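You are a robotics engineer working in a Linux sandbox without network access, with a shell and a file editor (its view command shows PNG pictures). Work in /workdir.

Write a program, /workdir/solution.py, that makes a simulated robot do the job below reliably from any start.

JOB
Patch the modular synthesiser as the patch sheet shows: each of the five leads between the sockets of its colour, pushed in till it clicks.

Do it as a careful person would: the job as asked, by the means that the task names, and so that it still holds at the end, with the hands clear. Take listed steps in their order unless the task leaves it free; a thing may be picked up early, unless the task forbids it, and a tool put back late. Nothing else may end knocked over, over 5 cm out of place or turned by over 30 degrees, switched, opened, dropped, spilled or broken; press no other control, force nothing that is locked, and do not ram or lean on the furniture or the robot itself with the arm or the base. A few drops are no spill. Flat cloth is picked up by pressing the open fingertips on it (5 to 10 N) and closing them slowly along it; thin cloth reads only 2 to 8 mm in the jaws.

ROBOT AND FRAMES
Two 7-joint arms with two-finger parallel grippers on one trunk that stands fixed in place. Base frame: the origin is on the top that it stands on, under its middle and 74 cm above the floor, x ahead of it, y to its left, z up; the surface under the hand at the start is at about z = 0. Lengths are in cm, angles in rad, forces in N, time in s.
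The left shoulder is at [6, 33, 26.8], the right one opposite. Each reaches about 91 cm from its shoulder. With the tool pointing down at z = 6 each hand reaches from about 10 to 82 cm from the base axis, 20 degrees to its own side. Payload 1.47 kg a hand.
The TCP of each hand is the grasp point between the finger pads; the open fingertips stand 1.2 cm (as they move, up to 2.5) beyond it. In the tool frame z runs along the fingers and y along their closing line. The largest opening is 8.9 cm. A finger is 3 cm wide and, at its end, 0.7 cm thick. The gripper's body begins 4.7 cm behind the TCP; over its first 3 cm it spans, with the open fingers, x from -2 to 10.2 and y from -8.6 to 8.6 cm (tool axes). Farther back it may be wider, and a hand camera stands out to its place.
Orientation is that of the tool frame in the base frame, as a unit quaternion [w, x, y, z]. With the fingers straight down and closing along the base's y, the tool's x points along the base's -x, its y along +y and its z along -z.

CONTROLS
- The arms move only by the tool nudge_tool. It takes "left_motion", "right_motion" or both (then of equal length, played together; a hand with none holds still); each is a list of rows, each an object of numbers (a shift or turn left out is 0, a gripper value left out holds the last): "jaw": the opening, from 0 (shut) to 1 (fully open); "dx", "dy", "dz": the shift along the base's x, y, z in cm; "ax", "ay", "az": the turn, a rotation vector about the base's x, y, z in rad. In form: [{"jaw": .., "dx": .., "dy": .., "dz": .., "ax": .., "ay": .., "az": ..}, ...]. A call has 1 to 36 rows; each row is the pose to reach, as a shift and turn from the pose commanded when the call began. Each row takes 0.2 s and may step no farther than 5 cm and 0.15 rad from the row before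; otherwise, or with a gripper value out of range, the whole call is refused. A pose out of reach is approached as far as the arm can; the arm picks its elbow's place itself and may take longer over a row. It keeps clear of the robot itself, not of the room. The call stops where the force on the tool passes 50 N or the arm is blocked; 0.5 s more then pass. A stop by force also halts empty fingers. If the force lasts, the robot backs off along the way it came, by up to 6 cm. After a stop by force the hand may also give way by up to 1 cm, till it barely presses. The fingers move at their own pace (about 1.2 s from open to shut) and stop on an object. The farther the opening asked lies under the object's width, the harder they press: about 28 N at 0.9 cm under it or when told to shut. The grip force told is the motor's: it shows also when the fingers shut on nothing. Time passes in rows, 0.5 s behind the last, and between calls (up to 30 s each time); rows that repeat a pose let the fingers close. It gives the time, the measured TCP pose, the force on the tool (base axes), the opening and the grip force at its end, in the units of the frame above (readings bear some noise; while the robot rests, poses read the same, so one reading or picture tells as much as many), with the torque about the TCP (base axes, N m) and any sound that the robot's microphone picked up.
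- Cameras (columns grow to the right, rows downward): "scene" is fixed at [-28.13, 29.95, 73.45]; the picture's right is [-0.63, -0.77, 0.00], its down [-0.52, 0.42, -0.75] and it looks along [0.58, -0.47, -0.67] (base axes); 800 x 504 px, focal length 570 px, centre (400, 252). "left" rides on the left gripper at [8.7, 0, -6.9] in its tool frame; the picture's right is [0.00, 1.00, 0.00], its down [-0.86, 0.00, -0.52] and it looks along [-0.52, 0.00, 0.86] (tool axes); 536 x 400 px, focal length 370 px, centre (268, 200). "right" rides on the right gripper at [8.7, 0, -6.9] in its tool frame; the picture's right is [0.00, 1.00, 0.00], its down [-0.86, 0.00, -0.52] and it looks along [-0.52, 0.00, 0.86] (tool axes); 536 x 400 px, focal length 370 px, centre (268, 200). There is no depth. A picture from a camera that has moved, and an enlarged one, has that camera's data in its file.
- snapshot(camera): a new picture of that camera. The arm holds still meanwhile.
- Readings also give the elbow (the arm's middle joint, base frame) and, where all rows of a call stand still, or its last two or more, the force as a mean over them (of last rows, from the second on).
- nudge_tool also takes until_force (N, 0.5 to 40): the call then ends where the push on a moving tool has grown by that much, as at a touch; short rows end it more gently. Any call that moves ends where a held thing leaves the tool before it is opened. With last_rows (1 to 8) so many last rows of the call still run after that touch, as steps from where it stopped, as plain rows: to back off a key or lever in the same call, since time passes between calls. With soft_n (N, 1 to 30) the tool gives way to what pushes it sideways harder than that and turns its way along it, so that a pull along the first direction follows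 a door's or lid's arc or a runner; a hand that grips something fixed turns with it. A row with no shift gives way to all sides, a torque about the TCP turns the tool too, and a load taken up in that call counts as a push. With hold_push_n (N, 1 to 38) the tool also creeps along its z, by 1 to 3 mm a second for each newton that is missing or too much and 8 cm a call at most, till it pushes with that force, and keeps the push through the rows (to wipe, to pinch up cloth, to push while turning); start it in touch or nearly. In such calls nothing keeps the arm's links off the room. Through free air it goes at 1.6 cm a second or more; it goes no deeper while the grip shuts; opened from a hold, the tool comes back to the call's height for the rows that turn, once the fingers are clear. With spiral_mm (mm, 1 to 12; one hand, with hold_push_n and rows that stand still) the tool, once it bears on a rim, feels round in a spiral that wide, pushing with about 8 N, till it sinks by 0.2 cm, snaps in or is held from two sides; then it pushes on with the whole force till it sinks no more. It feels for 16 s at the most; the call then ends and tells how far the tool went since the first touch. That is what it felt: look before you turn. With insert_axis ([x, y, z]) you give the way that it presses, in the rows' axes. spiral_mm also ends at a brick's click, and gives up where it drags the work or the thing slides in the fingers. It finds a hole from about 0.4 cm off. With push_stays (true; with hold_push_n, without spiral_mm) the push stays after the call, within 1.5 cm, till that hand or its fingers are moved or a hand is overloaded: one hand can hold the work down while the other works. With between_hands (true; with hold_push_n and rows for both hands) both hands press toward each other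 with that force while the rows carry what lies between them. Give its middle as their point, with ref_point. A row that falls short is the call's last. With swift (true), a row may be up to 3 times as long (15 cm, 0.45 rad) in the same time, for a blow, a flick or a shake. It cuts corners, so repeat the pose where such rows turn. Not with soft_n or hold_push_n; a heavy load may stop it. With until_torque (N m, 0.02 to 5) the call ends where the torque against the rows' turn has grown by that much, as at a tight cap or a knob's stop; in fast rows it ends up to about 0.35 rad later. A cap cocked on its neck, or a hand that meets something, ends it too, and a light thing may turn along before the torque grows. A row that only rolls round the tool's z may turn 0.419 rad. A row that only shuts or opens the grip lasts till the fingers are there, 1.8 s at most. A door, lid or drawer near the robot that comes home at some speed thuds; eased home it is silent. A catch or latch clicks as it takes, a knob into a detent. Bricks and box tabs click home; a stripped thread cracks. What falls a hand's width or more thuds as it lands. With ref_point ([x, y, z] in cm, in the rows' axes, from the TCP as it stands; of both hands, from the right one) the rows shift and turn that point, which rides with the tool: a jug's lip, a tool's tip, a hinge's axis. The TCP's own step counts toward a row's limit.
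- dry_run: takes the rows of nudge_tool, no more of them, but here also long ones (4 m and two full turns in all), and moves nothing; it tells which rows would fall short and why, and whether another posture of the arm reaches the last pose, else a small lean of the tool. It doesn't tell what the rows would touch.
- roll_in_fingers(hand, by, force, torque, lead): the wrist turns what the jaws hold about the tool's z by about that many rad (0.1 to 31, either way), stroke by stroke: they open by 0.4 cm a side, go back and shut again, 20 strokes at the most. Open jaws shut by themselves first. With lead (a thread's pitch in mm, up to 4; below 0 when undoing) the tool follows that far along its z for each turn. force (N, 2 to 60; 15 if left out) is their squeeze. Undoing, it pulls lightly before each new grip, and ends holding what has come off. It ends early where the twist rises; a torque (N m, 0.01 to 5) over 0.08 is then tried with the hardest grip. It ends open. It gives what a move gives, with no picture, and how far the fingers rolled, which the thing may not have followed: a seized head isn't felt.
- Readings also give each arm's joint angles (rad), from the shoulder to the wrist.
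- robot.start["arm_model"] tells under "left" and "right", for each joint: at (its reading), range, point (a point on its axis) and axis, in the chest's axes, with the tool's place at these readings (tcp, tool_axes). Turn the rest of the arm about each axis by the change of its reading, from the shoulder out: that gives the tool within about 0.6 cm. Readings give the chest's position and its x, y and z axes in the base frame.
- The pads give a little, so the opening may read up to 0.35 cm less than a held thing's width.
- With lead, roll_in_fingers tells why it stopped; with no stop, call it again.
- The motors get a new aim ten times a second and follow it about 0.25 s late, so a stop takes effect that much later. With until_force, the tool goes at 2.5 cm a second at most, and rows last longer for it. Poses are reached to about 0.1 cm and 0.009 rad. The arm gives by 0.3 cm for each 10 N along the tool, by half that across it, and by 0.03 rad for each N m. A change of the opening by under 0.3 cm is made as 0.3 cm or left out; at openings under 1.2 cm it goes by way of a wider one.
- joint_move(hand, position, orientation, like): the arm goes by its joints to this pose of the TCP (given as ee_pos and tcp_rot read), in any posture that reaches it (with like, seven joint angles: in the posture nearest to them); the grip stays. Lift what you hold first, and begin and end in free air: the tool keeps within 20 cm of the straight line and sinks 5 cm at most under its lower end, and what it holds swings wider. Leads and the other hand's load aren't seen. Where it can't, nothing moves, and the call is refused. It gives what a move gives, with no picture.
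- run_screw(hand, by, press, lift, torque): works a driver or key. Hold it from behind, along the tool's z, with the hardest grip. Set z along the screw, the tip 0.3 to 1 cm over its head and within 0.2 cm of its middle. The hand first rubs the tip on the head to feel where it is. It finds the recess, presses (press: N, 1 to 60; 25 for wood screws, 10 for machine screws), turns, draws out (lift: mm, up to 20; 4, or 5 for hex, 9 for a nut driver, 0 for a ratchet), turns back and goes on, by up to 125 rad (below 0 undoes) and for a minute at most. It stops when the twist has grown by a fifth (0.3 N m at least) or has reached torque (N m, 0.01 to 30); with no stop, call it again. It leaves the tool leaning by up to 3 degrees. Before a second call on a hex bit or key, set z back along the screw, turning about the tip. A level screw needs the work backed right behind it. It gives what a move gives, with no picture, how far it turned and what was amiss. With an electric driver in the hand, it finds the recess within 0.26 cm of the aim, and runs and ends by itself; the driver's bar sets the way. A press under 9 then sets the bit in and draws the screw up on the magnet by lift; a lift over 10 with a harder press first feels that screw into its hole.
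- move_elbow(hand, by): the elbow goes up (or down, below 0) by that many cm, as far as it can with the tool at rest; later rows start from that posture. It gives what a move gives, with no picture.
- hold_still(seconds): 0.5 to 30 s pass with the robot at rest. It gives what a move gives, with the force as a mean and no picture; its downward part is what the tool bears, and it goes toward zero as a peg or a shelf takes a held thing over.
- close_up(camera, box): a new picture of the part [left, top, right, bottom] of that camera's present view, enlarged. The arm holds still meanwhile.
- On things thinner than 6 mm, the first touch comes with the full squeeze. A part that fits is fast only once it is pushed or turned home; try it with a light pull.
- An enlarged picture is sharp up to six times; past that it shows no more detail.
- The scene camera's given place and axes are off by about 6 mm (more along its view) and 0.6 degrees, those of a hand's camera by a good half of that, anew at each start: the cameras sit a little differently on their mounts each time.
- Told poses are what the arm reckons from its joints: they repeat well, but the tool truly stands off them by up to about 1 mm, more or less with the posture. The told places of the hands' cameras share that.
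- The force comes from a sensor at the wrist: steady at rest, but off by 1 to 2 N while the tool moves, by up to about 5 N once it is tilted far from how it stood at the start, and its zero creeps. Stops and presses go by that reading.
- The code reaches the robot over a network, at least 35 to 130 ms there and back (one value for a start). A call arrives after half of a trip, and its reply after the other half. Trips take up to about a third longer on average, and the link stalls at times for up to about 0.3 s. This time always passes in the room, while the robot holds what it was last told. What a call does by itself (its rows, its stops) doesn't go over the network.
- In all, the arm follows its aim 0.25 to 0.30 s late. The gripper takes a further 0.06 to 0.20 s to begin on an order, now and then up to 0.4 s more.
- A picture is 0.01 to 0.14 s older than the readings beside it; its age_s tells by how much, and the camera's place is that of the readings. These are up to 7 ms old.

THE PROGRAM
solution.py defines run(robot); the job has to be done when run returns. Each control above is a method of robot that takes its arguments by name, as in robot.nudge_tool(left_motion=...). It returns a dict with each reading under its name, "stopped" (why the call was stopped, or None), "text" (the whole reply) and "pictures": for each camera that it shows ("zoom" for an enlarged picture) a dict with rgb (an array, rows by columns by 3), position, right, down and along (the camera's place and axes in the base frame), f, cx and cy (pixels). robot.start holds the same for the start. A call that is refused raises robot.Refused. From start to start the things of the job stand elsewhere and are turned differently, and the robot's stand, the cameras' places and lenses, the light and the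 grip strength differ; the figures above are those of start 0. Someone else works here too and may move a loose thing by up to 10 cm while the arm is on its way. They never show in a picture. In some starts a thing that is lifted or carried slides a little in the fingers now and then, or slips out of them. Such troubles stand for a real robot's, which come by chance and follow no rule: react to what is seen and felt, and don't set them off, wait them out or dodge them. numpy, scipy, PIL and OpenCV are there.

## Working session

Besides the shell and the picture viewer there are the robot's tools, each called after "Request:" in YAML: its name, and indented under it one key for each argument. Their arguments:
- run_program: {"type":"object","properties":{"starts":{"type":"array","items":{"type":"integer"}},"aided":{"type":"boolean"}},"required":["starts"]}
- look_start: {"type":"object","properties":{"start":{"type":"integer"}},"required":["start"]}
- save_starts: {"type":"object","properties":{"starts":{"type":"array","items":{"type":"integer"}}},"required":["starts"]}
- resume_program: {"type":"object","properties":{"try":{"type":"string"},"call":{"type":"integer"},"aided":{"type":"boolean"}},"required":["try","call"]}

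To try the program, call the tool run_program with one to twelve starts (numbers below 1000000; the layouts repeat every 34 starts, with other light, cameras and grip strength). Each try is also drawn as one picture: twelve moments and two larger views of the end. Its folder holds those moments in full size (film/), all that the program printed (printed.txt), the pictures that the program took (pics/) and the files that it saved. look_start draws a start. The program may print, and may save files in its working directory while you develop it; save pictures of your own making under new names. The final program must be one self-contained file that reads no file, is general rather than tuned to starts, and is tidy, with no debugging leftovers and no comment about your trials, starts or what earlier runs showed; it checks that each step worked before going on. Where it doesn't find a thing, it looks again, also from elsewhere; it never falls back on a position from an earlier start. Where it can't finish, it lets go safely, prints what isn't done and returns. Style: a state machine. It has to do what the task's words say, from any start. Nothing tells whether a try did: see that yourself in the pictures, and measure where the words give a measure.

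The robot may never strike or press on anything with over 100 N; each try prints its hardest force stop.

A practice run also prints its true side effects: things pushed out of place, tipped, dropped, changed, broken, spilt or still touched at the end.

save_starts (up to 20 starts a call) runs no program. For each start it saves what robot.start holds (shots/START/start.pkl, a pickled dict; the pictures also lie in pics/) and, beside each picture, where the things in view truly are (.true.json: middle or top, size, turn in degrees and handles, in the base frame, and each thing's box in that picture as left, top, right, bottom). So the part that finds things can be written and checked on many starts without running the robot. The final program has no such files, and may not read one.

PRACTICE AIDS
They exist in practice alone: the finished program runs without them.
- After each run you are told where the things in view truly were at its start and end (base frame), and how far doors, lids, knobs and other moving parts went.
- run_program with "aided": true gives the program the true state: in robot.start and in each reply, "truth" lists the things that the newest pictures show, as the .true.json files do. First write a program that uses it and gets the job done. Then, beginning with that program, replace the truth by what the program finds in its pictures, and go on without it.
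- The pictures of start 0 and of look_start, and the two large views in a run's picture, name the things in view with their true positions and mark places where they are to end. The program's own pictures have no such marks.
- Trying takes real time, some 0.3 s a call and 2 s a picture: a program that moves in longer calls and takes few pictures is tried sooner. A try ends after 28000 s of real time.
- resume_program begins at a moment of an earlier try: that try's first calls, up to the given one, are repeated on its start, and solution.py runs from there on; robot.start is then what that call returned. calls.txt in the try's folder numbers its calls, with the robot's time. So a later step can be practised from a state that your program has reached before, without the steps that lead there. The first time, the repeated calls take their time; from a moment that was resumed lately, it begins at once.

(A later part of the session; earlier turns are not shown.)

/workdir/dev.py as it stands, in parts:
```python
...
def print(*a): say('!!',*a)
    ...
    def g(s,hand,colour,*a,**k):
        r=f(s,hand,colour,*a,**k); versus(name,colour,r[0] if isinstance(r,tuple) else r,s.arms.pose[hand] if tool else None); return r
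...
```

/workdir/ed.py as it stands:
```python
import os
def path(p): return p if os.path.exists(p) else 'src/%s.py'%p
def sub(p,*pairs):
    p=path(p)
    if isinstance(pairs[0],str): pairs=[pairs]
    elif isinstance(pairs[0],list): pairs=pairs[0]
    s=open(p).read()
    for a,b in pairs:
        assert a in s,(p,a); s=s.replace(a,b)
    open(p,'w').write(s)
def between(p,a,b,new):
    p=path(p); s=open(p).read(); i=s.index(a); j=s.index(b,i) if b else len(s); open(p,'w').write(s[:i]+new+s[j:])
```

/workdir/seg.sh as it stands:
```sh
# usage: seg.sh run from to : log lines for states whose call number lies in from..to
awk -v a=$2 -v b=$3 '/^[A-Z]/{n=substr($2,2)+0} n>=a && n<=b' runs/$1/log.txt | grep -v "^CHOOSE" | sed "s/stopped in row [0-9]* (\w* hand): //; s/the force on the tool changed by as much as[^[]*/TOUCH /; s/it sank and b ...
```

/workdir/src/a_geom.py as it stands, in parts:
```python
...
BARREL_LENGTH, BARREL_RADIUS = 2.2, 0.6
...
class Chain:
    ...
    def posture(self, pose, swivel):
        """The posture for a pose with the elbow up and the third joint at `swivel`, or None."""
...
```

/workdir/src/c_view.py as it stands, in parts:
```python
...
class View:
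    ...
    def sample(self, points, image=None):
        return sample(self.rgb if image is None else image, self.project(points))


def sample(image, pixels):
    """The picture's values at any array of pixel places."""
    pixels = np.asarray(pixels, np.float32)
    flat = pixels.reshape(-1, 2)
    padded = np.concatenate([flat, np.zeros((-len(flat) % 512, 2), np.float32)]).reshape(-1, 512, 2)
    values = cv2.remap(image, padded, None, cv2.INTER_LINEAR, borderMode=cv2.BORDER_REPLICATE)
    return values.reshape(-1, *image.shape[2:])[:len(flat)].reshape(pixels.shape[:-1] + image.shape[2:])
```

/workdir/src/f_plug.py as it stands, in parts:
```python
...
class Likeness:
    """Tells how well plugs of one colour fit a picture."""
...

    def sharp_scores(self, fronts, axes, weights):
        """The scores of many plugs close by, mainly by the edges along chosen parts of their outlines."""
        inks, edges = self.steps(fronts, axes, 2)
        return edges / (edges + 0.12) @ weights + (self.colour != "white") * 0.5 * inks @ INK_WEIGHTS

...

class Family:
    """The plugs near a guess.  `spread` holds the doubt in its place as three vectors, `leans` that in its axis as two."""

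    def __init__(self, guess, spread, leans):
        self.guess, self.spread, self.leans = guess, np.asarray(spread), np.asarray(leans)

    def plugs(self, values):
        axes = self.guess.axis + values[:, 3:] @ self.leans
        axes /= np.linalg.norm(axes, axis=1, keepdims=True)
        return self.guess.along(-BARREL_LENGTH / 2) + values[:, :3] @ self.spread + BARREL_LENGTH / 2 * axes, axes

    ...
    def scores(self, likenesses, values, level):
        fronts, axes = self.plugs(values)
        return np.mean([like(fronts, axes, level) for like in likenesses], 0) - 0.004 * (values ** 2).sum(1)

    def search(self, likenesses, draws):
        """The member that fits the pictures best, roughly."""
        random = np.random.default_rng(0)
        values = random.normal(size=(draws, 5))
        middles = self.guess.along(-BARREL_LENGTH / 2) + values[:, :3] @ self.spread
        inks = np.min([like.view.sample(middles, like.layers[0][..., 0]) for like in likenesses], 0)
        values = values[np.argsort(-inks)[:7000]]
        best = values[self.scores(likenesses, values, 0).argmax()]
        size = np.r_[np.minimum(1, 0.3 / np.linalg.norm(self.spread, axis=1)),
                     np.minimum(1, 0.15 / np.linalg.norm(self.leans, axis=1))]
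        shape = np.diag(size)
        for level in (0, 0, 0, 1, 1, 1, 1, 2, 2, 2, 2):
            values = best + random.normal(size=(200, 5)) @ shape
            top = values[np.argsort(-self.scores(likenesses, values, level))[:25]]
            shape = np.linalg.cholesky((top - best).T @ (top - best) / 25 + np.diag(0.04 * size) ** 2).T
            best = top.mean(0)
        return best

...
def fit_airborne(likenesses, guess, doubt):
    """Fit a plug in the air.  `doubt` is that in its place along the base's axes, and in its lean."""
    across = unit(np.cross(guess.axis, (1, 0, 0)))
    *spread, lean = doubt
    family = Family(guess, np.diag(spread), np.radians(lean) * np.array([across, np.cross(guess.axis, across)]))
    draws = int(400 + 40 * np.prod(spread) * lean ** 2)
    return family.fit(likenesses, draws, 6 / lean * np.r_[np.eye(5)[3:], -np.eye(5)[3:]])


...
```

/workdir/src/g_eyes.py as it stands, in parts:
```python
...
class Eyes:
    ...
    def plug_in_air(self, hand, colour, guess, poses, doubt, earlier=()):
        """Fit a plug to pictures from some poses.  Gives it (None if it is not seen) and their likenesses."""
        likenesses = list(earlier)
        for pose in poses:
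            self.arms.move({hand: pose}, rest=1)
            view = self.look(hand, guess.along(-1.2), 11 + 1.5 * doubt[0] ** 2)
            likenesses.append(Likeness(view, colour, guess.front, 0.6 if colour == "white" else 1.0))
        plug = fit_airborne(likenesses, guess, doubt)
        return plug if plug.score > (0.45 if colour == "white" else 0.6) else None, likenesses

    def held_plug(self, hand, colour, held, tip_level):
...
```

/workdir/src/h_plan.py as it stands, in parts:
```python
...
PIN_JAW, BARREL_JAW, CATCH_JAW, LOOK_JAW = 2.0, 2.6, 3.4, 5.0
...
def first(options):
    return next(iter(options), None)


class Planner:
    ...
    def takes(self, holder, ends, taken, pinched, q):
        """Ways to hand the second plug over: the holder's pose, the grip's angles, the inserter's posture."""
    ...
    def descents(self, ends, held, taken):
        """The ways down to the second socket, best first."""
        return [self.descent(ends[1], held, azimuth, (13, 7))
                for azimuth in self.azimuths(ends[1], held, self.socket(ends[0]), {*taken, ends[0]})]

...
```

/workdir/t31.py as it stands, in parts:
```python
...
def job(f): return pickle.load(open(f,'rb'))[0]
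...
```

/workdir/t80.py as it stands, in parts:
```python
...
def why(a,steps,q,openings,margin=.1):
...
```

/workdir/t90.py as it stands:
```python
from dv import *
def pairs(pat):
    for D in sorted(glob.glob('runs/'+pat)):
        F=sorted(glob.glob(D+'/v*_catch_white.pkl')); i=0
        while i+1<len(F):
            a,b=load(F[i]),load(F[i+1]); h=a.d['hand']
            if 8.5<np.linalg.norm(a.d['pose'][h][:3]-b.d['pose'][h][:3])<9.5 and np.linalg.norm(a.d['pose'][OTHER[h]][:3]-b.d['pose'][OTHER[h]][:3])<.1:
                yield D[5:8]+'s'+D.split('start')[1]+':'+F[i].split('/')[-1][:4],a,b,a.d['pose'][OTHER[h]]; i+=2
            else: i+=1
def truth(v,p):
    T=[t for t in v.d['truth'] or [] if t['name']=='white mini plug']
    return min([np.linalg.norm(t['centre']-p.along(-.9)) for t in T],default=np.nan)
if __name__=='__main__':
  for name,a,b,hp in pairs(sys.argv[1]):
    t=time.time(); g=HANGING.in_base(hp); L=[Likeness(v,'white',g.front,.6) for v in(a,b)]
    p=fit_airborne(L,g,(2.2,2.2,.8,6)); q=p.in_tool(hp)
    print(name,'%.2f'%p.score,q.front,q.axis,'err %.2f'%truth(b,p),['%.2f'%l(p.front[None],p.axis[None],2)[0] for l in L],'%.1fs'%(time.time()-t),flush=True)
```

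View /workdir/tmp/a.png

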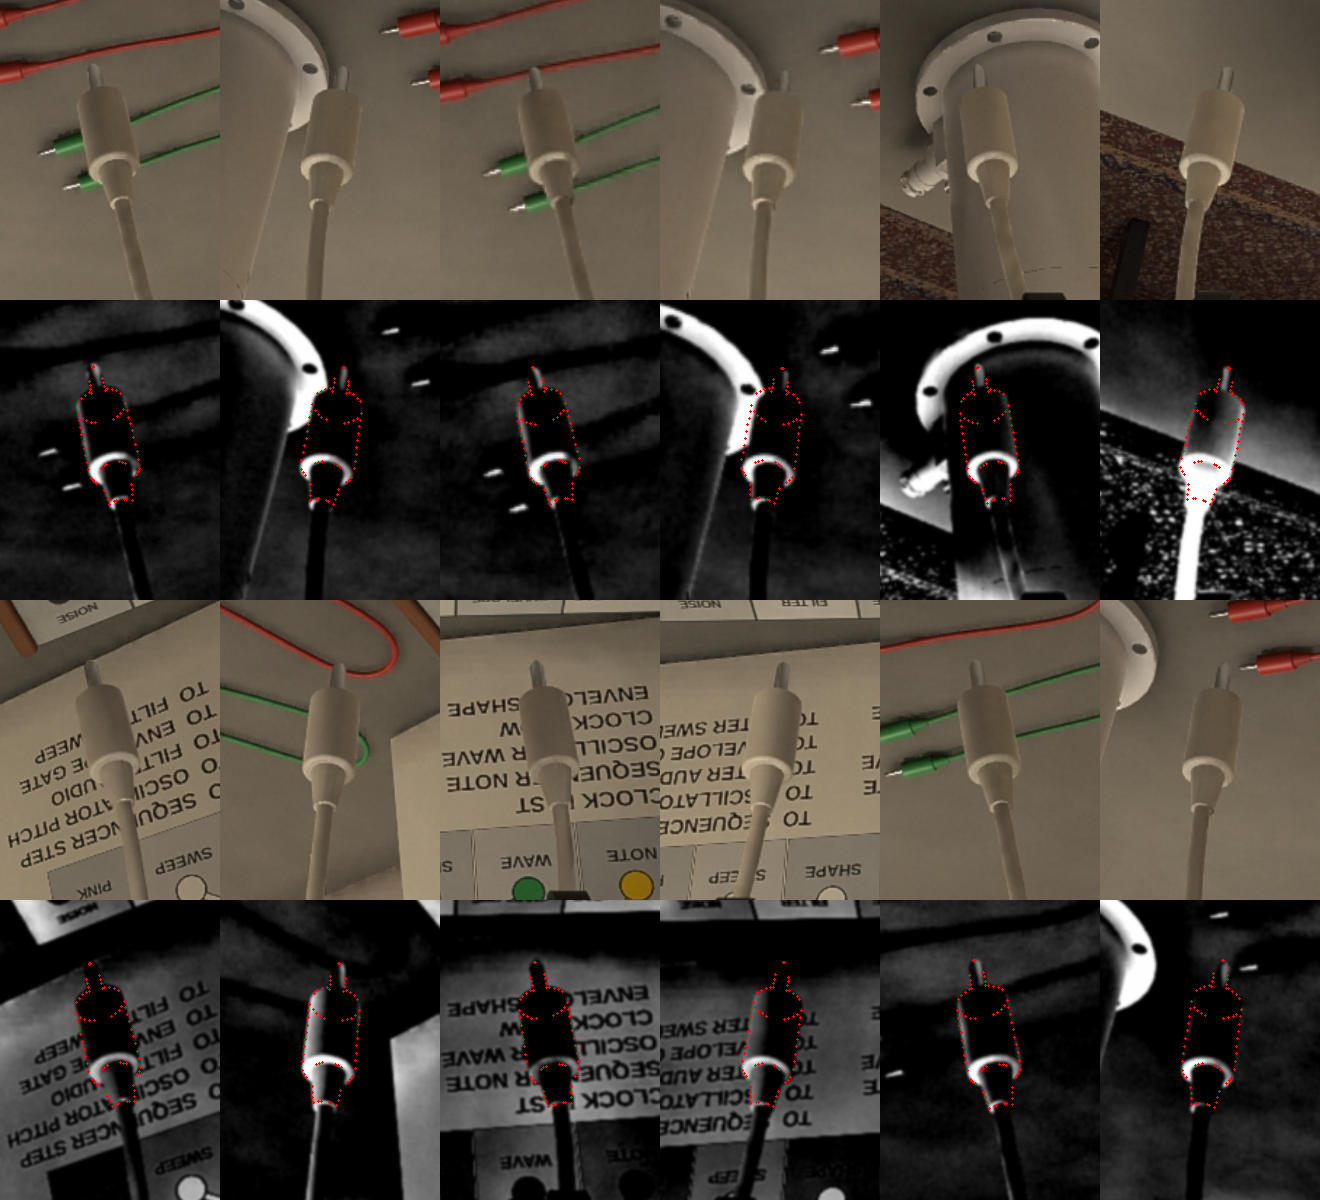

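```bash
cd /workdir && cp -r src src_bak7 && cat > p19.py <<'EOF'
from ed import *
sub('f_plug',[
('''    def sharp_scores(self''','''    def hints(self, fronts, axes):
        """A quick measure of which of many plugs are worth scoring."""
        return self.view.sample(fronts - BARREL_LENGTH / 2 * axes, self.layers[0][..., 0])

    def sharp_scores(self'''),
('''class Family:
''','''class WhiteHanging(Likeness):
    """The sides of a white plug that hangs are as grey as the table, but its rear face catches the light."""

    def __init__(self, view, near):
        super().__init__(view, "white", near, 0.6)
        self.lights = [layers[..., 1:].mean(-1) for layers in self.layers]

    def hints(self, fronts, axes, level=0):
        side = np.cross(axes, self.view.place - fronts)
        side /= np.linalg.norm(side, axis=1, keepdims=True)
        angles = np.radians([-64, -32, 0, 32, 64])[:, None, None]
        outward = np.cos(angles) * np.cross(side, axes) + np.sin(angles) * side
        face, barrel, guard = (self.view.sample(fronts + (along - BARREL_LENGTH) * axes + radius * outward, self.lights[level])
                               for along, radius in ((0.02, 0.5), (0.6, BARREL_RADIUS), (-0.45, 0.32)))
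        gains = np.clip((face - np.maximum(barrel, guard)) / (0.1, 0.16, 0.2)[level], -1, 1)
        return 0.7 * gains.mean(0) + 0.3 * gains.min(0)

    def __call__(self, fronts, axes, level):
        return super().__call__(fronts, axes, level) + 0.4 * np.maximum(self.hints(fronts, axes, level), 0)


class Family:
'''),
('''        middles = self.guess.along(-BARREL_LENGTH / 2) + values[:, :3] @ self.spread
        inks = np.min([like.view.sample(middles, like.layers[0][..., 0]) for like in likenesses], 0)
        values = values[np.argsort(-inks)[:7000]]
''','''        hints = np.min([like.hints(*self.plugs(values)) for like in likenesses], 0)
        values = values[np.argsort(-hints)[:7000]]
'''),
('''    draws = int(400 + 40 * np.prod(spread) * lean ** 2)
''','''    draws = min(200000, int(400 + 300 * np.prod(spread) * lean ** 2))
''')])
sub('g_eyes',[
('''            likenesses.append(Likeness(view, colour, guess.front, 0.6 if colour == "white" else 1.0))
        plug = fit_airborne(likenesses, guess, doubt)
        return plug if plug.score > (0.45 if colour == "white" else 0.6) else None, likenesses
''','''            likenesses.append(WhiteHanging(view, guess.front) if colour == "white" and guess.axis[2] < -0.8
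                              else Likeness(view, colour, guess.front, 0.6 if colour == "white" else 1.0))
        plug = fit_airborne(likenesses, guess, doubt)
        return plug if plug.score > (0.45 if colour == "white" else 0.6) else None, likenesses
''')])
sub('t90.py',[("L=[Likeness(v,'white',g.front,.6) for v in(a,b)]","L=[WhiteHanging(v,g.front) for v in(a,b)]"),("'%.1fs'","['%.2f'%l.hints(p.front[None],p.axis[None],2)[0] for l in L],'%.1fs'")])
EOF
python p19.py; grep -n "def sample" -A12 src/c_view.py | head -40; (python t90.py '03[5]*' > tmp/o1.txt 2>&1; python t90.py '02[678]*' >> tmp/o1.txt 2>&1 ) & python t90.py '038*' 2>&1 | cut -c4-140 | tr -d "'" ; wait; cat tmp/o1.txt | tr -d "'" | awk '{print $1,$2,$(NF-5),$(NF-2),$(NF-1)}' | paste - - - 
```

```text
61:    def sample(self, points, image=None):
62-        return sample(self.rgb if image is None else image, self.project(points))
63-
64-
65:def sample(image, pixels):
66-    """The picture's values at any array of pixel places."""
67-    pixels = np.asarray(pixels, np.float32)
68-    flat = pixels.reshape(-1, 2)
69-    padded = np.concatenate([flat, np.zeros((-len(flat) % 512, 2), np.float32)]).reshape(-1, 512, 2)
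70-    values = cv2.remap(image, padded, None, cv2.INTER_LINEAR, borderMode=cv2.BORDER_REPLICATE)
71-    return values.reshape(-1, *image.shape[2:])[:len(flat)].reshape(pixels.shape[:-1] + image.shape[2:])
s102:v515 0.23 [-6.85  0.93 29.16] [-0.03  0.1   0.99] err nan [0.19, 0.30] [0.25, 0.51] 0.9s
s102:v520 0.23 [-16.54  -0.93  32.62] [-0.07  0.09  0.99] err nan [0.20, 0.33] [-0.04, -0.03] 0.7s
s102:v525 0.29 [-12.99  -1.84  31.48] [0.07 0.07 1.  ] err nan [0.29, 0.31] [-0.02, -0.55] 0.6s
s103:v069 0.94 [-11.61   0.73  30.3 ] [0.04 0.04 1.  ] err nan [1.01, 1.08] [1.00, 1.00] 0.8s
s104:v488 0.45 [-8.65 -0.03 31.26] [0.   0.07 1.  ] err nan [0.85, 0.16] [0.78, -0.31] 0.6s
s107:v352 0.76 [-11.59  -0.53  29.94] [ 0.04 -0.03  1.  ] err nan [0.85, 0.79] [1.00, 1.00] 0.8s
s107:v357 0.65 [-11.62  -0.49  29.81] [0.07 0.01 1.  ] err nan [0.80, 0.74] [1.00, 1.00] 0.7s
s107:v362 0.64 [-11.66  -0.48  29.86] [ 0.04 -0.    1.  ] err nan [0.78, 0.70] [1.00, 1.00] 0.7s
s107:v382 0.04 [-11.4  -0.   30.3] [ 0. -0.  1.] err nan [0.12, 0.05] [-0.22, -0.05] 0.7s
s107:v387 0.17 [-8.32 -0.78 30.35] [ 0.07 -0.07  1.  ] err nan [0.12, 0.29] [-0.10, -0.06] 0.7s
s107:v392 0.05 [-11.4  -0.   30.3] [-0.  0.  1.] err nan [0.15, 0.07] [-0.15, -0.08] 0.6s
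s107:v413 0.05 [-11.4  -0.   30.3] [ 0. -0.  1.] err nan [0.05, 0.14] [-0.05, -0.33] 0.8s
s107:v418 0.06 [-11.4  -0.   30.3] [ 0. -0.  1.] err nan [0.05, 0.20] [-0.15, -0.02] 0.7s
s107:v423 0.05 [-11.4  -0.   30.3] [ 0. -0.  1.] err nan [0.07, 0.11] [-0.05, -0.05] 0.8s
s107:v442 0.04 [-11.4  -0.   30.3] [ 0. -0.  1.] err nan [0.06, 0.08] [-0.09, -0.03] 0.6s
s107:v447 0.08 [-11.4  -0.   30.3] [ 0. -0.  1.] err nan [0.07, 0.26] [0.01, -0.26] 0.8s
s107:v471 0.03 [-11.4  -0.   30.3] [ 0. -0.  1.] err nan [0.04, 0.07] [-0.05, -0.12] 0.7s
s107:v476 0.12 [-5.8  -2.2  29.32] [-0.05  0.01  1.  ] err nan [0.08, 0.30] [-0.00, -0.15] 0.8s
s107:v481 0.10 [-11.4  -0.   30.3] [ 0. -0.  1.] err nan [0.14, 0.27] [-0.49, -0.46] 0.8s
s107:v500 0.03 [-11.4  -0.   30.3] [ 0. -0.  1.] err nan [0.08, 0.04] [-0.08, -0.08] 0.7s
s107:v505 0.04 [-11.4  -0.   30.3] [ 0. -0.  1.] err nan [0.05, 0.10] [-0.10, -0.24] 0.7s
s107:v510 0.04 [-11.4   0.   30.3] [-0. -0.  1.] err nan [0.09, 0.05] [-0.12, -0.07] 0.8s
s107:v530 0.03 [-11.4   0.   30.3] [-0. -0.  1.] err nan [0.05, 0.08] [-0.08, -0.13] 0.7s
s107:v535 0.08 [-5.86 -2.13 29.4 ] [-0.    0.02  1.  ] err nan [0.12, 0.12] [-0.04, -0.02] 0.7s
s107:v540 0.07 [-11.4   0.   30.3] [-0. -0.  1.] err nan [0.07, 0.20] [-0.10, -0.21] 0.7s
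s112:v068 0.90 [-11.65  -0.64  29.41] [ 0.03 -0.04  1.  ] err nan [0.92, 0.97] [0.99, 0.97] 0.7s
s114:v096 0.91 [-11.61  -0.95  29.28] [ 0.07 -0.05  1.  ] err nan [0.99, 0.98] [0.86, 0.79] 0.7s
s115:v085 0.89 [-10.61   0.72  29.79] [0.05 0.04 1.  ] err nan [1.04, 1.03] [1.00, 0.90] 0.7s
s119:v108 0.81 [-11.22  -1.23  30.25] [ 0.06 -0.05  1.  ] err nan [1.04, 0.67] [1.00, 0.68] 0.7s
s127:v090 1.11 [-11.58   1.1   30.17] [0.05 0.07 1.  ] err nan [1.16, 1.17] [1.00, 0.95] 0.7s
s134:v113 0.75 [-11.44   1.25  30.36] [0.02 0.07 1.  ] err nan [0.86, 0.72] [0.92, 1.00] 0.7s
s134:v118 0.64 [-11.59   1.31  30.22] [0.03 0.07 1.  ] err nan [0.85, 0.55] [0.90, 0.54] 0.7s
s134:v123 0.23 [-11.5    0.03  30.22] [-0.04  0.02  1.  ] err nan [0.21, 0.18] [-0.78, -0.06] 0.7s
s134:v142 0.80 [-11.4    1.31  30.36] [0.04 0.06 1.  ] err nan [0.84, 0.94] [1.00, 1.00] 0.7s
s134:v147 0.68 [-11.39   1.36  30.38] [0.03 0.07 1.  ] err nan [0.85, 0.84] [1.00, 0.82] 0.8s
s134:v152 0.72 [-11.47   1.25  30.34] [0.02 0.03 1.  ] err nan [0.95, 0.91] [0.98, 1.00] 0.7s
s134:v173 0.75 [-11.41   1.29  30.39] [0.03 0.08 1.  ] err nan [0.75, 0.88] [0.91, 1.00] 0.8s
s134:v178 0.71 [-11.42   1.27  30.34] [0.06 0.05 1.  ] err nan [0.71, 0.92] [0.88, 0.84] 0.6s
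s134:v183 0.72 [-11.39   1.27  30.45] [0.02 0.08 1.  ] err nan [0.72, 0.97] [0.92, 1.00] 0.7s
s134:v204 1.00 [-11.38   1.18  30.3 ] [0.05 0.06 1.  ] err nan [1.02, 1.26] [1.00, 1.00] 0.7s
s134:v230 0.80 [-11.17   0.99  30.41] [0.06 0.05 1.  ] err nan [0.65, 0.89] [0.90, 0.97] 0.7s
s134:v235 0.35 [-11.33   0.11  30.17] [-0. -0.  1.] err nan [0.31, 0.31] [-0.77, -0.56] 0.7s
s134:v240 0.63 [-11.17   1.04  30.37] [0.05 0.04 1.  ] err nan [0.55, 0.74] [0.69, 0.72] 0.6s
s134:v260 0.76 [-11.86   0.97  30.28] [0.01 0.07 1.  ] err nan [0.86, 0.76] [1.00, 1.00] 0.6s
s134:v265 0.66 [-11.74   0.95  30.37] [0.05 0.05 1.  ] err nan [0.88, 0.54] [1.00, 0.37] 0.7s
s134:v270 0.65 [-11.75   0.95  30.29] [0.03 0.06 1.  ] err nan [0.70, 0.82] [0.71, 1.00] 0.7s
s134:v289 0.78 [-11.69   0.95  30.37] [0.05 0.04 1.  ] err nan [0.83, 0.88] [1.00, 1.00] 0.6s
s134:v294 0.75 [-11.79   0.88  30.28] [0.02 0.05 1.  ] err nan [0.85, 0.96] [1.00, 1.00] 0.7s
s134:v299 0.72 [-11.5    1.05  30.5 ] [0.04 0.04 1.  ] err nan [0.89, 1.00] [1.00, 1.00] 0.7s
035s100:v112 0.86 0.09 [0.94, 0.94]	035s70:v126 0.89 0.11 [0.96, 0.60]	035s72:v157 0.78 0.12 [0.60, -0.41]
035s76:v064 0.77 0.11 [1.00, 0.89]	035s76:v069 0.79 0.12 [1.00, 1.00]	035s76:v074 0.78 0.15 [1.00, 0.79]
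035s76:v108 0.74 0.15 [1.00, 1.00]	035s76:v113 0.73 0.18 [1.00, 1.00]	035s76:v118 0.66 0.20 [1.00, 1.00]
035s76:v135 0.86 0.03 [1.00, 1.00]	035s79:v099 0.88 0.10 [1.00, 0.99]	035s80:v080 0.93 0.07 [1.00, 0.97]
035s84:v078 0.82 0.09 [1.00, 0.84]	035s87:v067 0.88 0.04 [0.98, 0.85]	035s92:v114 0.90 0.16 [1.00, 1.00]
035s93:v104 0.86 0.19 [0.94, 0.59]	035s95:v065 0.87 0.06 [0.97, 0.82]	035s99:v111 0.84 0.08 [1.00, 0.78]
035s99:v143 0.86 0.14 [1.00, 1.00]	035s99:v175 0.86 0.24 [1.00, 0.72]	026s1:v171 0.97 0.08 [1.00, 1.00]
026s10:v163 0.45 1.06 [-0.18, 0.12]	026s10:v167 0.98 0.09 [1.00, 1.00]	026s14:v180 0.84 0.07 [1.00, 0.65]
026s19:v153 0.69 0.08 [0.75, -0.10]	026s21:v149 0.87 0.10 [1.00, 0.86]	026s25:v159 0.89 0.07 [1.00, 1.00]
026s4:v175 0.87 0.06 [1.00, 0.97]	026s8:v166 0.96 0.11 [1.00, 0.92]	027s36:v076 0.85 0.09 [1.00, 0.79]
027s37:v079 0.74 0.08 [1.00, 0.74]	027s38:v078 0.92 0.04 [0.98, 0.51]	027s42:v073 0.38 2.53 [0.68, -0.07]
027s44:v066 0.66 0.16 [-0.21, 1.00]	027s44:v071 0.84 0.12 [1.00, 0.87]	027s45:v069 0.86 0.06 [1.00, 0.71]
027s50:v076 0.89 0.13 [1.00, 0.87]	027s53:v063 0.85 0.07 [0.94, 0.77]	027s58:v098 0.90 0.04 [1.00, 1.00]
027s59:v064 0.55 2.15 [0.96, -0.09]	027s59:v069 0.89 0.06 [1.00, 0.71]	027s61:v063 0.79 0.12 [0.80, -0.30]
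027s65:v066 0.60 0.48 [1.00, 0.14]	028s42:v077 0.44 2.58 [0.29, -0.06]	028s42:v082 0.45 2.61 [0.71, -0.07]
028s42:v087 0.68 0.05 [0.71, -0.55]	028s46:v082 0.82 0.07 [0.99, 0.73]	028s50:v076 0.81 0.15 [0.98, 0.92]
028s50:v099 0.86 0.09 [1.00, 0.91]	028s50:v104 0.77 0.12 [1.00, 0.79]	028s50:v109 0.81 0.10 [1.00, 0.99]
028s50:v129 0.95 0.16 [1.00, 1.00]	028s50:v152 0.38 1.11 [-0.09, -0.21]	028s50:v157 0.95 0.18 [0.99, 1.00]
028s53:v063 0.85 0.12 [0.98, 0.82]	028s61:v063 0.37 2.01 [0.11, -0.33]	028s65:v220 0.90 0.07 [1.00, 0.94]
```

```bash
cd /workdir && bash seg.sh 038_start102 505 535 150 | head; python sc.py 038s102:v515 038s102:v517 038s104:v490 027s42:v075 028s61:v063 028s61:v065 027s59:v066 038s134:v123 038s134:v125
```

```text
CATCH #508 t=904 white left 
   plug_in_air none
   plug_in_air none
   #527 plug_in_air 0.62 [23.01 -8.73 28.25] [ 0.08  0.03 -1.  ] 
   #529 plug_in_air 0.72 [23.01 -8.73 28.25] [ 0.07  0.02 -1.  ] 
INSERT_FIRST #533 t=943 white left 
   #538 TOUCH 'right', [20.35, -30.19, 9.4], [-0.7, -1.2, 0.1], 1.2)] d-0.08
   #540 held_plug 0.74 [-0.22 -0.04  3.68] [0.44 0.   0.9 ] 
   #542 TOUCH 'right', [21.66, -29.96, 8.54], [-0.3, -1.4, 0.5], 1.2)] d0.88
   #544 standing 0.68 [ 20.51 -28.55   5.35] [-0. -0. -1.] 
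```

View /workdir/tmp/a.png

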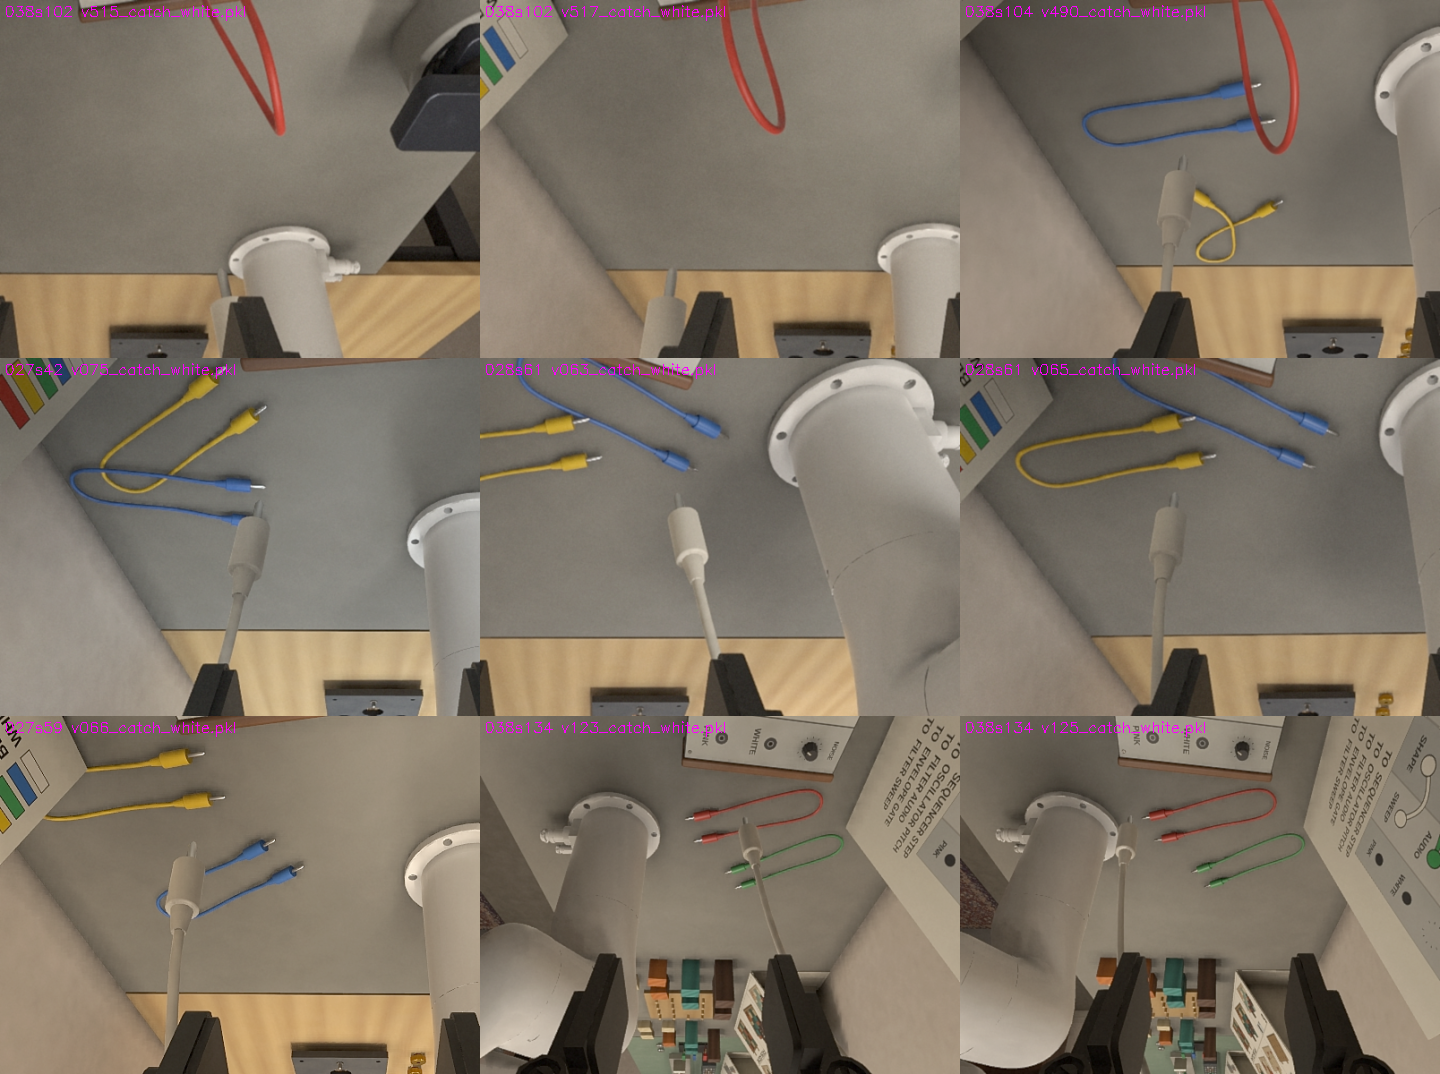

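```bash
cd /workdir && cat > p20.py <<'EOF'
from ed import *
sub('f_plug',[
('''        """A quick measure of which of many plugs are worth scoring."""
        return self.view.sample(fronts - BARREL_LENGTH / 2 * axes, self.layers[0][..., 0])
''','''        """Quick measures of which of many plugs are worth scoring."""
        return [self.view.sample(fronts - BARREL_LENGTH / 2 * axes, self.layers[0][..., 0])]
'''),
('''    """The sides of a white plug that hangs are as grey as the table, but its rear face catches the light."""''',
 '''    """The sides of a white plug that hangs may be as grey as the table, but its rear face catches the light."""'''),
('''    def hints(self, fronts, axes, level=0):
''','''    def shoulders(self, fronts, axes, level):
        """How much lighter the rear faces of many plugs are than their barrels and guards."""
'''),
('''        face, barrel, guard = (self.view.sample(fronts + (along - BARREL_LENGTH) * axes + radius * outward, self.lights[level])
''','''        rears = fronts - BARREL_LENGTH * axes
        face, barrel, guard = (self.view.sample(rears + along * axes + radius * outward, self.lights[level])
'''),
('''    def __call__(self, fronts, axes, level):
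        return super().__call__(fronts, axes, level) + 0.4 * np.maximum(self.hints(fronts, axes, level), 0)
''','''    def hints(self, fronts, axes):
        return super().hints(fronts, axes) + [self.shoulders(fronts, axes, 0)]

    def __call__(self, fronts, axes, level):
        return super().__call__(fronts, axes, level) + 0.3 * np.maximum(self.shoulders(fronts, axes, level), 0)
'''),
('''        hints = np.min([like.hints(*self.plugs(values)) for like in likenesses], 0)
        values = values[np.argsort(-hints)[:7000]]
        best = values[self.scores(likenesses, values, 0).argmax()]
        size =''','''        hints = np.array([like.hints(*self.plugs(values)) for like in likenesses])
        values = values[np.unique(np.argsort(-hints.min(0) - hints.mean(0) / 2)[:, :7000])]
        best = values[self.scores(likenesses, values, 0).argmax()]
        size =''')])
sub('t90.py',[("l.hints(","l.shoulders(")])
EOF
python p20.py; (python t90.py '03[5]*' > tmp/o1.txt 2>&1; python t90.py '02[78]*' >> tmp/o1.txt 2>&1 ) & 
cat > t91.py <<'EOF'
from t80 import *
j=job('runs/038_start109/job454.pk'); a=j.arms; h=j.inserter
for poses in j.plan.descents(j.ends,j.held,j.seated):
    print(poses[0][3].round(),why(a,[{h:p} for p in poses],a.q,{h:BARREL_JAW}),[a.chain[h].posture(poses[2],s) for s in (0,)])
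print(a.chain[h].shoulder)
j=job('runs/038_start109/job439.pk'); a=j.arms
o,ang,q=first(j.plan.takes(j.holder,j.ends,j.seated,j.pinched,a.q)); print(o,ang,q,j.pinched.front,j.pinched.axis)
EOF
python t91.py; python t90.py '038_start1[03][247]' 2>&1 | tr -d "'" | awk '$2>0.3 {print $1,$2,$3,$4,$5,$6}' | cut -c4-38| paste - - -; wait; cat tmp/o1.txt | tr -d "'" | awk '{print $1,$2,$(NF-5)}' | paste - - - - - 
```

```text
-71.0 step 0 gap -0.59 room 11.57 mast 17.40 self 29.17 [array([1.26, 0.87, 0.  , 1.12, 0.01, 1.41, 0.02])]
-111.0 step 0 gap -0.44 room 11.67 mast 16.11 self 29.47 [array([ 1.32,  0.8 ,  0.  ,  1.24, -0.15,  1.31, -0.56])]
-91.0 step 0 gap -0.56 room 11.43 mast 17.09 self 29.20 [array([ 1.29,  0.85,  0.  ,  1.15, -0.08,  1.39, -0.27])]
-51.0 step 0 gap -0.26 room 10.75 mast 17.90 self 29.14 [array([1.22, 0.84, 0.  , 1.16, 0.09, 1.38, 0.31])]
-31.0 step 5 no IK [array([1.2 , 0.79, 0.  , 1.26, 0.16, 1.3 , 0.6 ])]
-126.0 step 0 gap -1.35 room 12.12 mast 15.13 self 29.62 [array([ 1.34,  0.75,  0.  ,  1.34, -0.21,  1.23, -0.77])]
-16.0 ok [array([1.18, 0.74, 0.  , 1.35, 0.22, 1.22, 0.81])]
-141.0 step 0 gap 0.06 room 11.51 mast 17.47 self 28.40 [array([ 1.35,  0.7 ,  0.  ,  1.44, -0.25,  1.14, -0.99])]
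-1.0 step 4 gap 0.00 room 0.00 mast 19.28 self 30.02 [array([1.17, 0.69, 0.  , 1.46, 0.26, 1.12, 1.02])]
[ 6.01 33.   26.78]
[ 30.98 -21.44  24.71 -70.    30.     0.  ] (-70, 15.0, 0) [ 1.06 -0.4   0.    2.49  0.36  0.31 -0.46] [-1.68 -0.    2.02] [ 1.   -0.    0.02]
s104:v488 0.71 [-10.8 0.55 29.54] [	s107:v352 0.71 [-11.59 -0.54 29.95]	s107:v357 0.63 [-11.6 -0.56 29.91] 
s107:v362 0.59 [-11.67 -0.48 29.86]	s107:v382 0.41 [-5.91 3.43 29.91] [	s134:v113 0.69 [-11.44 1.25 30.35] 
s134:v118 0.59 [-11.58 1.31 30.23] 	s134:v142 0.75 [-11.4 1.31 30.35] [	s134:v147 0.62 [-11.38 1.38 30.41] 
s134:v152 0.67 [-11.45 1.25 30.36] 	s134:v173 0.70 [-11.41 1.29 30.39] 	s134:v178 0.65 [-11.43 1.28 30.35] 
s134:v183 0.67 [-11.41 1.27 30.37] 	s134:v204 0.94 [-11.38 1.18 30.3 ]	s134:v230 0.77 [-11.17 0.98 30.42] 
s134:v235 0.35 [-11.33 0.11 30.17] 	s134:v240 0.60 [-11.18 1.04 30.37] 	s134:v260 0.72 [-11.86 0.97 30.28] 
s134:v265 0.63 [-11.73 0.95 30.37] 	s134:v270 0.61 [-11.75 0.94 30.28] 	s134:v289 0.74 [-11.74 0.98 30.37] 
s134:v294 0.67 [-11.7 0.86 30.28] [	s134:v299 0.67 [-11.54 1.01 30.45] 	
035s100:v112 0.81 0.09	035s70:v126 0.85 0.11	035s72:v157 0.77 0.12	035s76:v064 0.72 0.11	035s76:v069 0.74 0.13
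035s76:v074 0.73 0.16	035s76:v108 0.68 0.15	035s76:v113 0.68 0.18	035s76:v118 0.61 0.20	035s76:v135 0.81 0.06
035s79:v099 0.83 0.10	035s80:v080 0.88 0.07	035s84:v078 0.77 0.09	035s87:v067 0.84 0.04	035s92:v114 0.85 0.16
035s93:v104 0.82 0.19	035s95:v065 0.82 0.06	035s99:v111 0.79 0.08	035s99:v143 0.82 0.15	035s99:v175 0.81 0.24
027s36:v076 0.80 0.09	027s37:v079 0.67 0.15	027s38:v078 0.88 0.04	027s42:v073 0.70 0.06	027s44:v066 0.64 0.16
027s44:v071 0.79 0.11	027s45:v069 0.82 0.07	027s50:v076 0.83 0.13	027s53:v063 0.81 0.07	027s58:v098 0.84 0.04
027s59:v064 0.36 3.29	027s59:v069 0.84 0.06	027s61:v063 0.77 0.12	027s65:v066 0.64 0.39	028s42:v077 0.43 2.59
028s42:v082 0.43 2.62	028s42:v087 0.65 0.06	028s46:v082 0.78 0.07	028s50:v076 0.77 0.15	028s50:v099 0.44 1.92
028s50:v104 0.71 0.11	028s50:v109 0.76 0.10	028s50:v129 0.90 0.16	028s50:v152 0.56 0.08	028s50:v157 0.90 0.17
028s53:v063 0.80 0.09	028s61:v063 0.76 0.10	028s65:v220 0.85 0.07		
```

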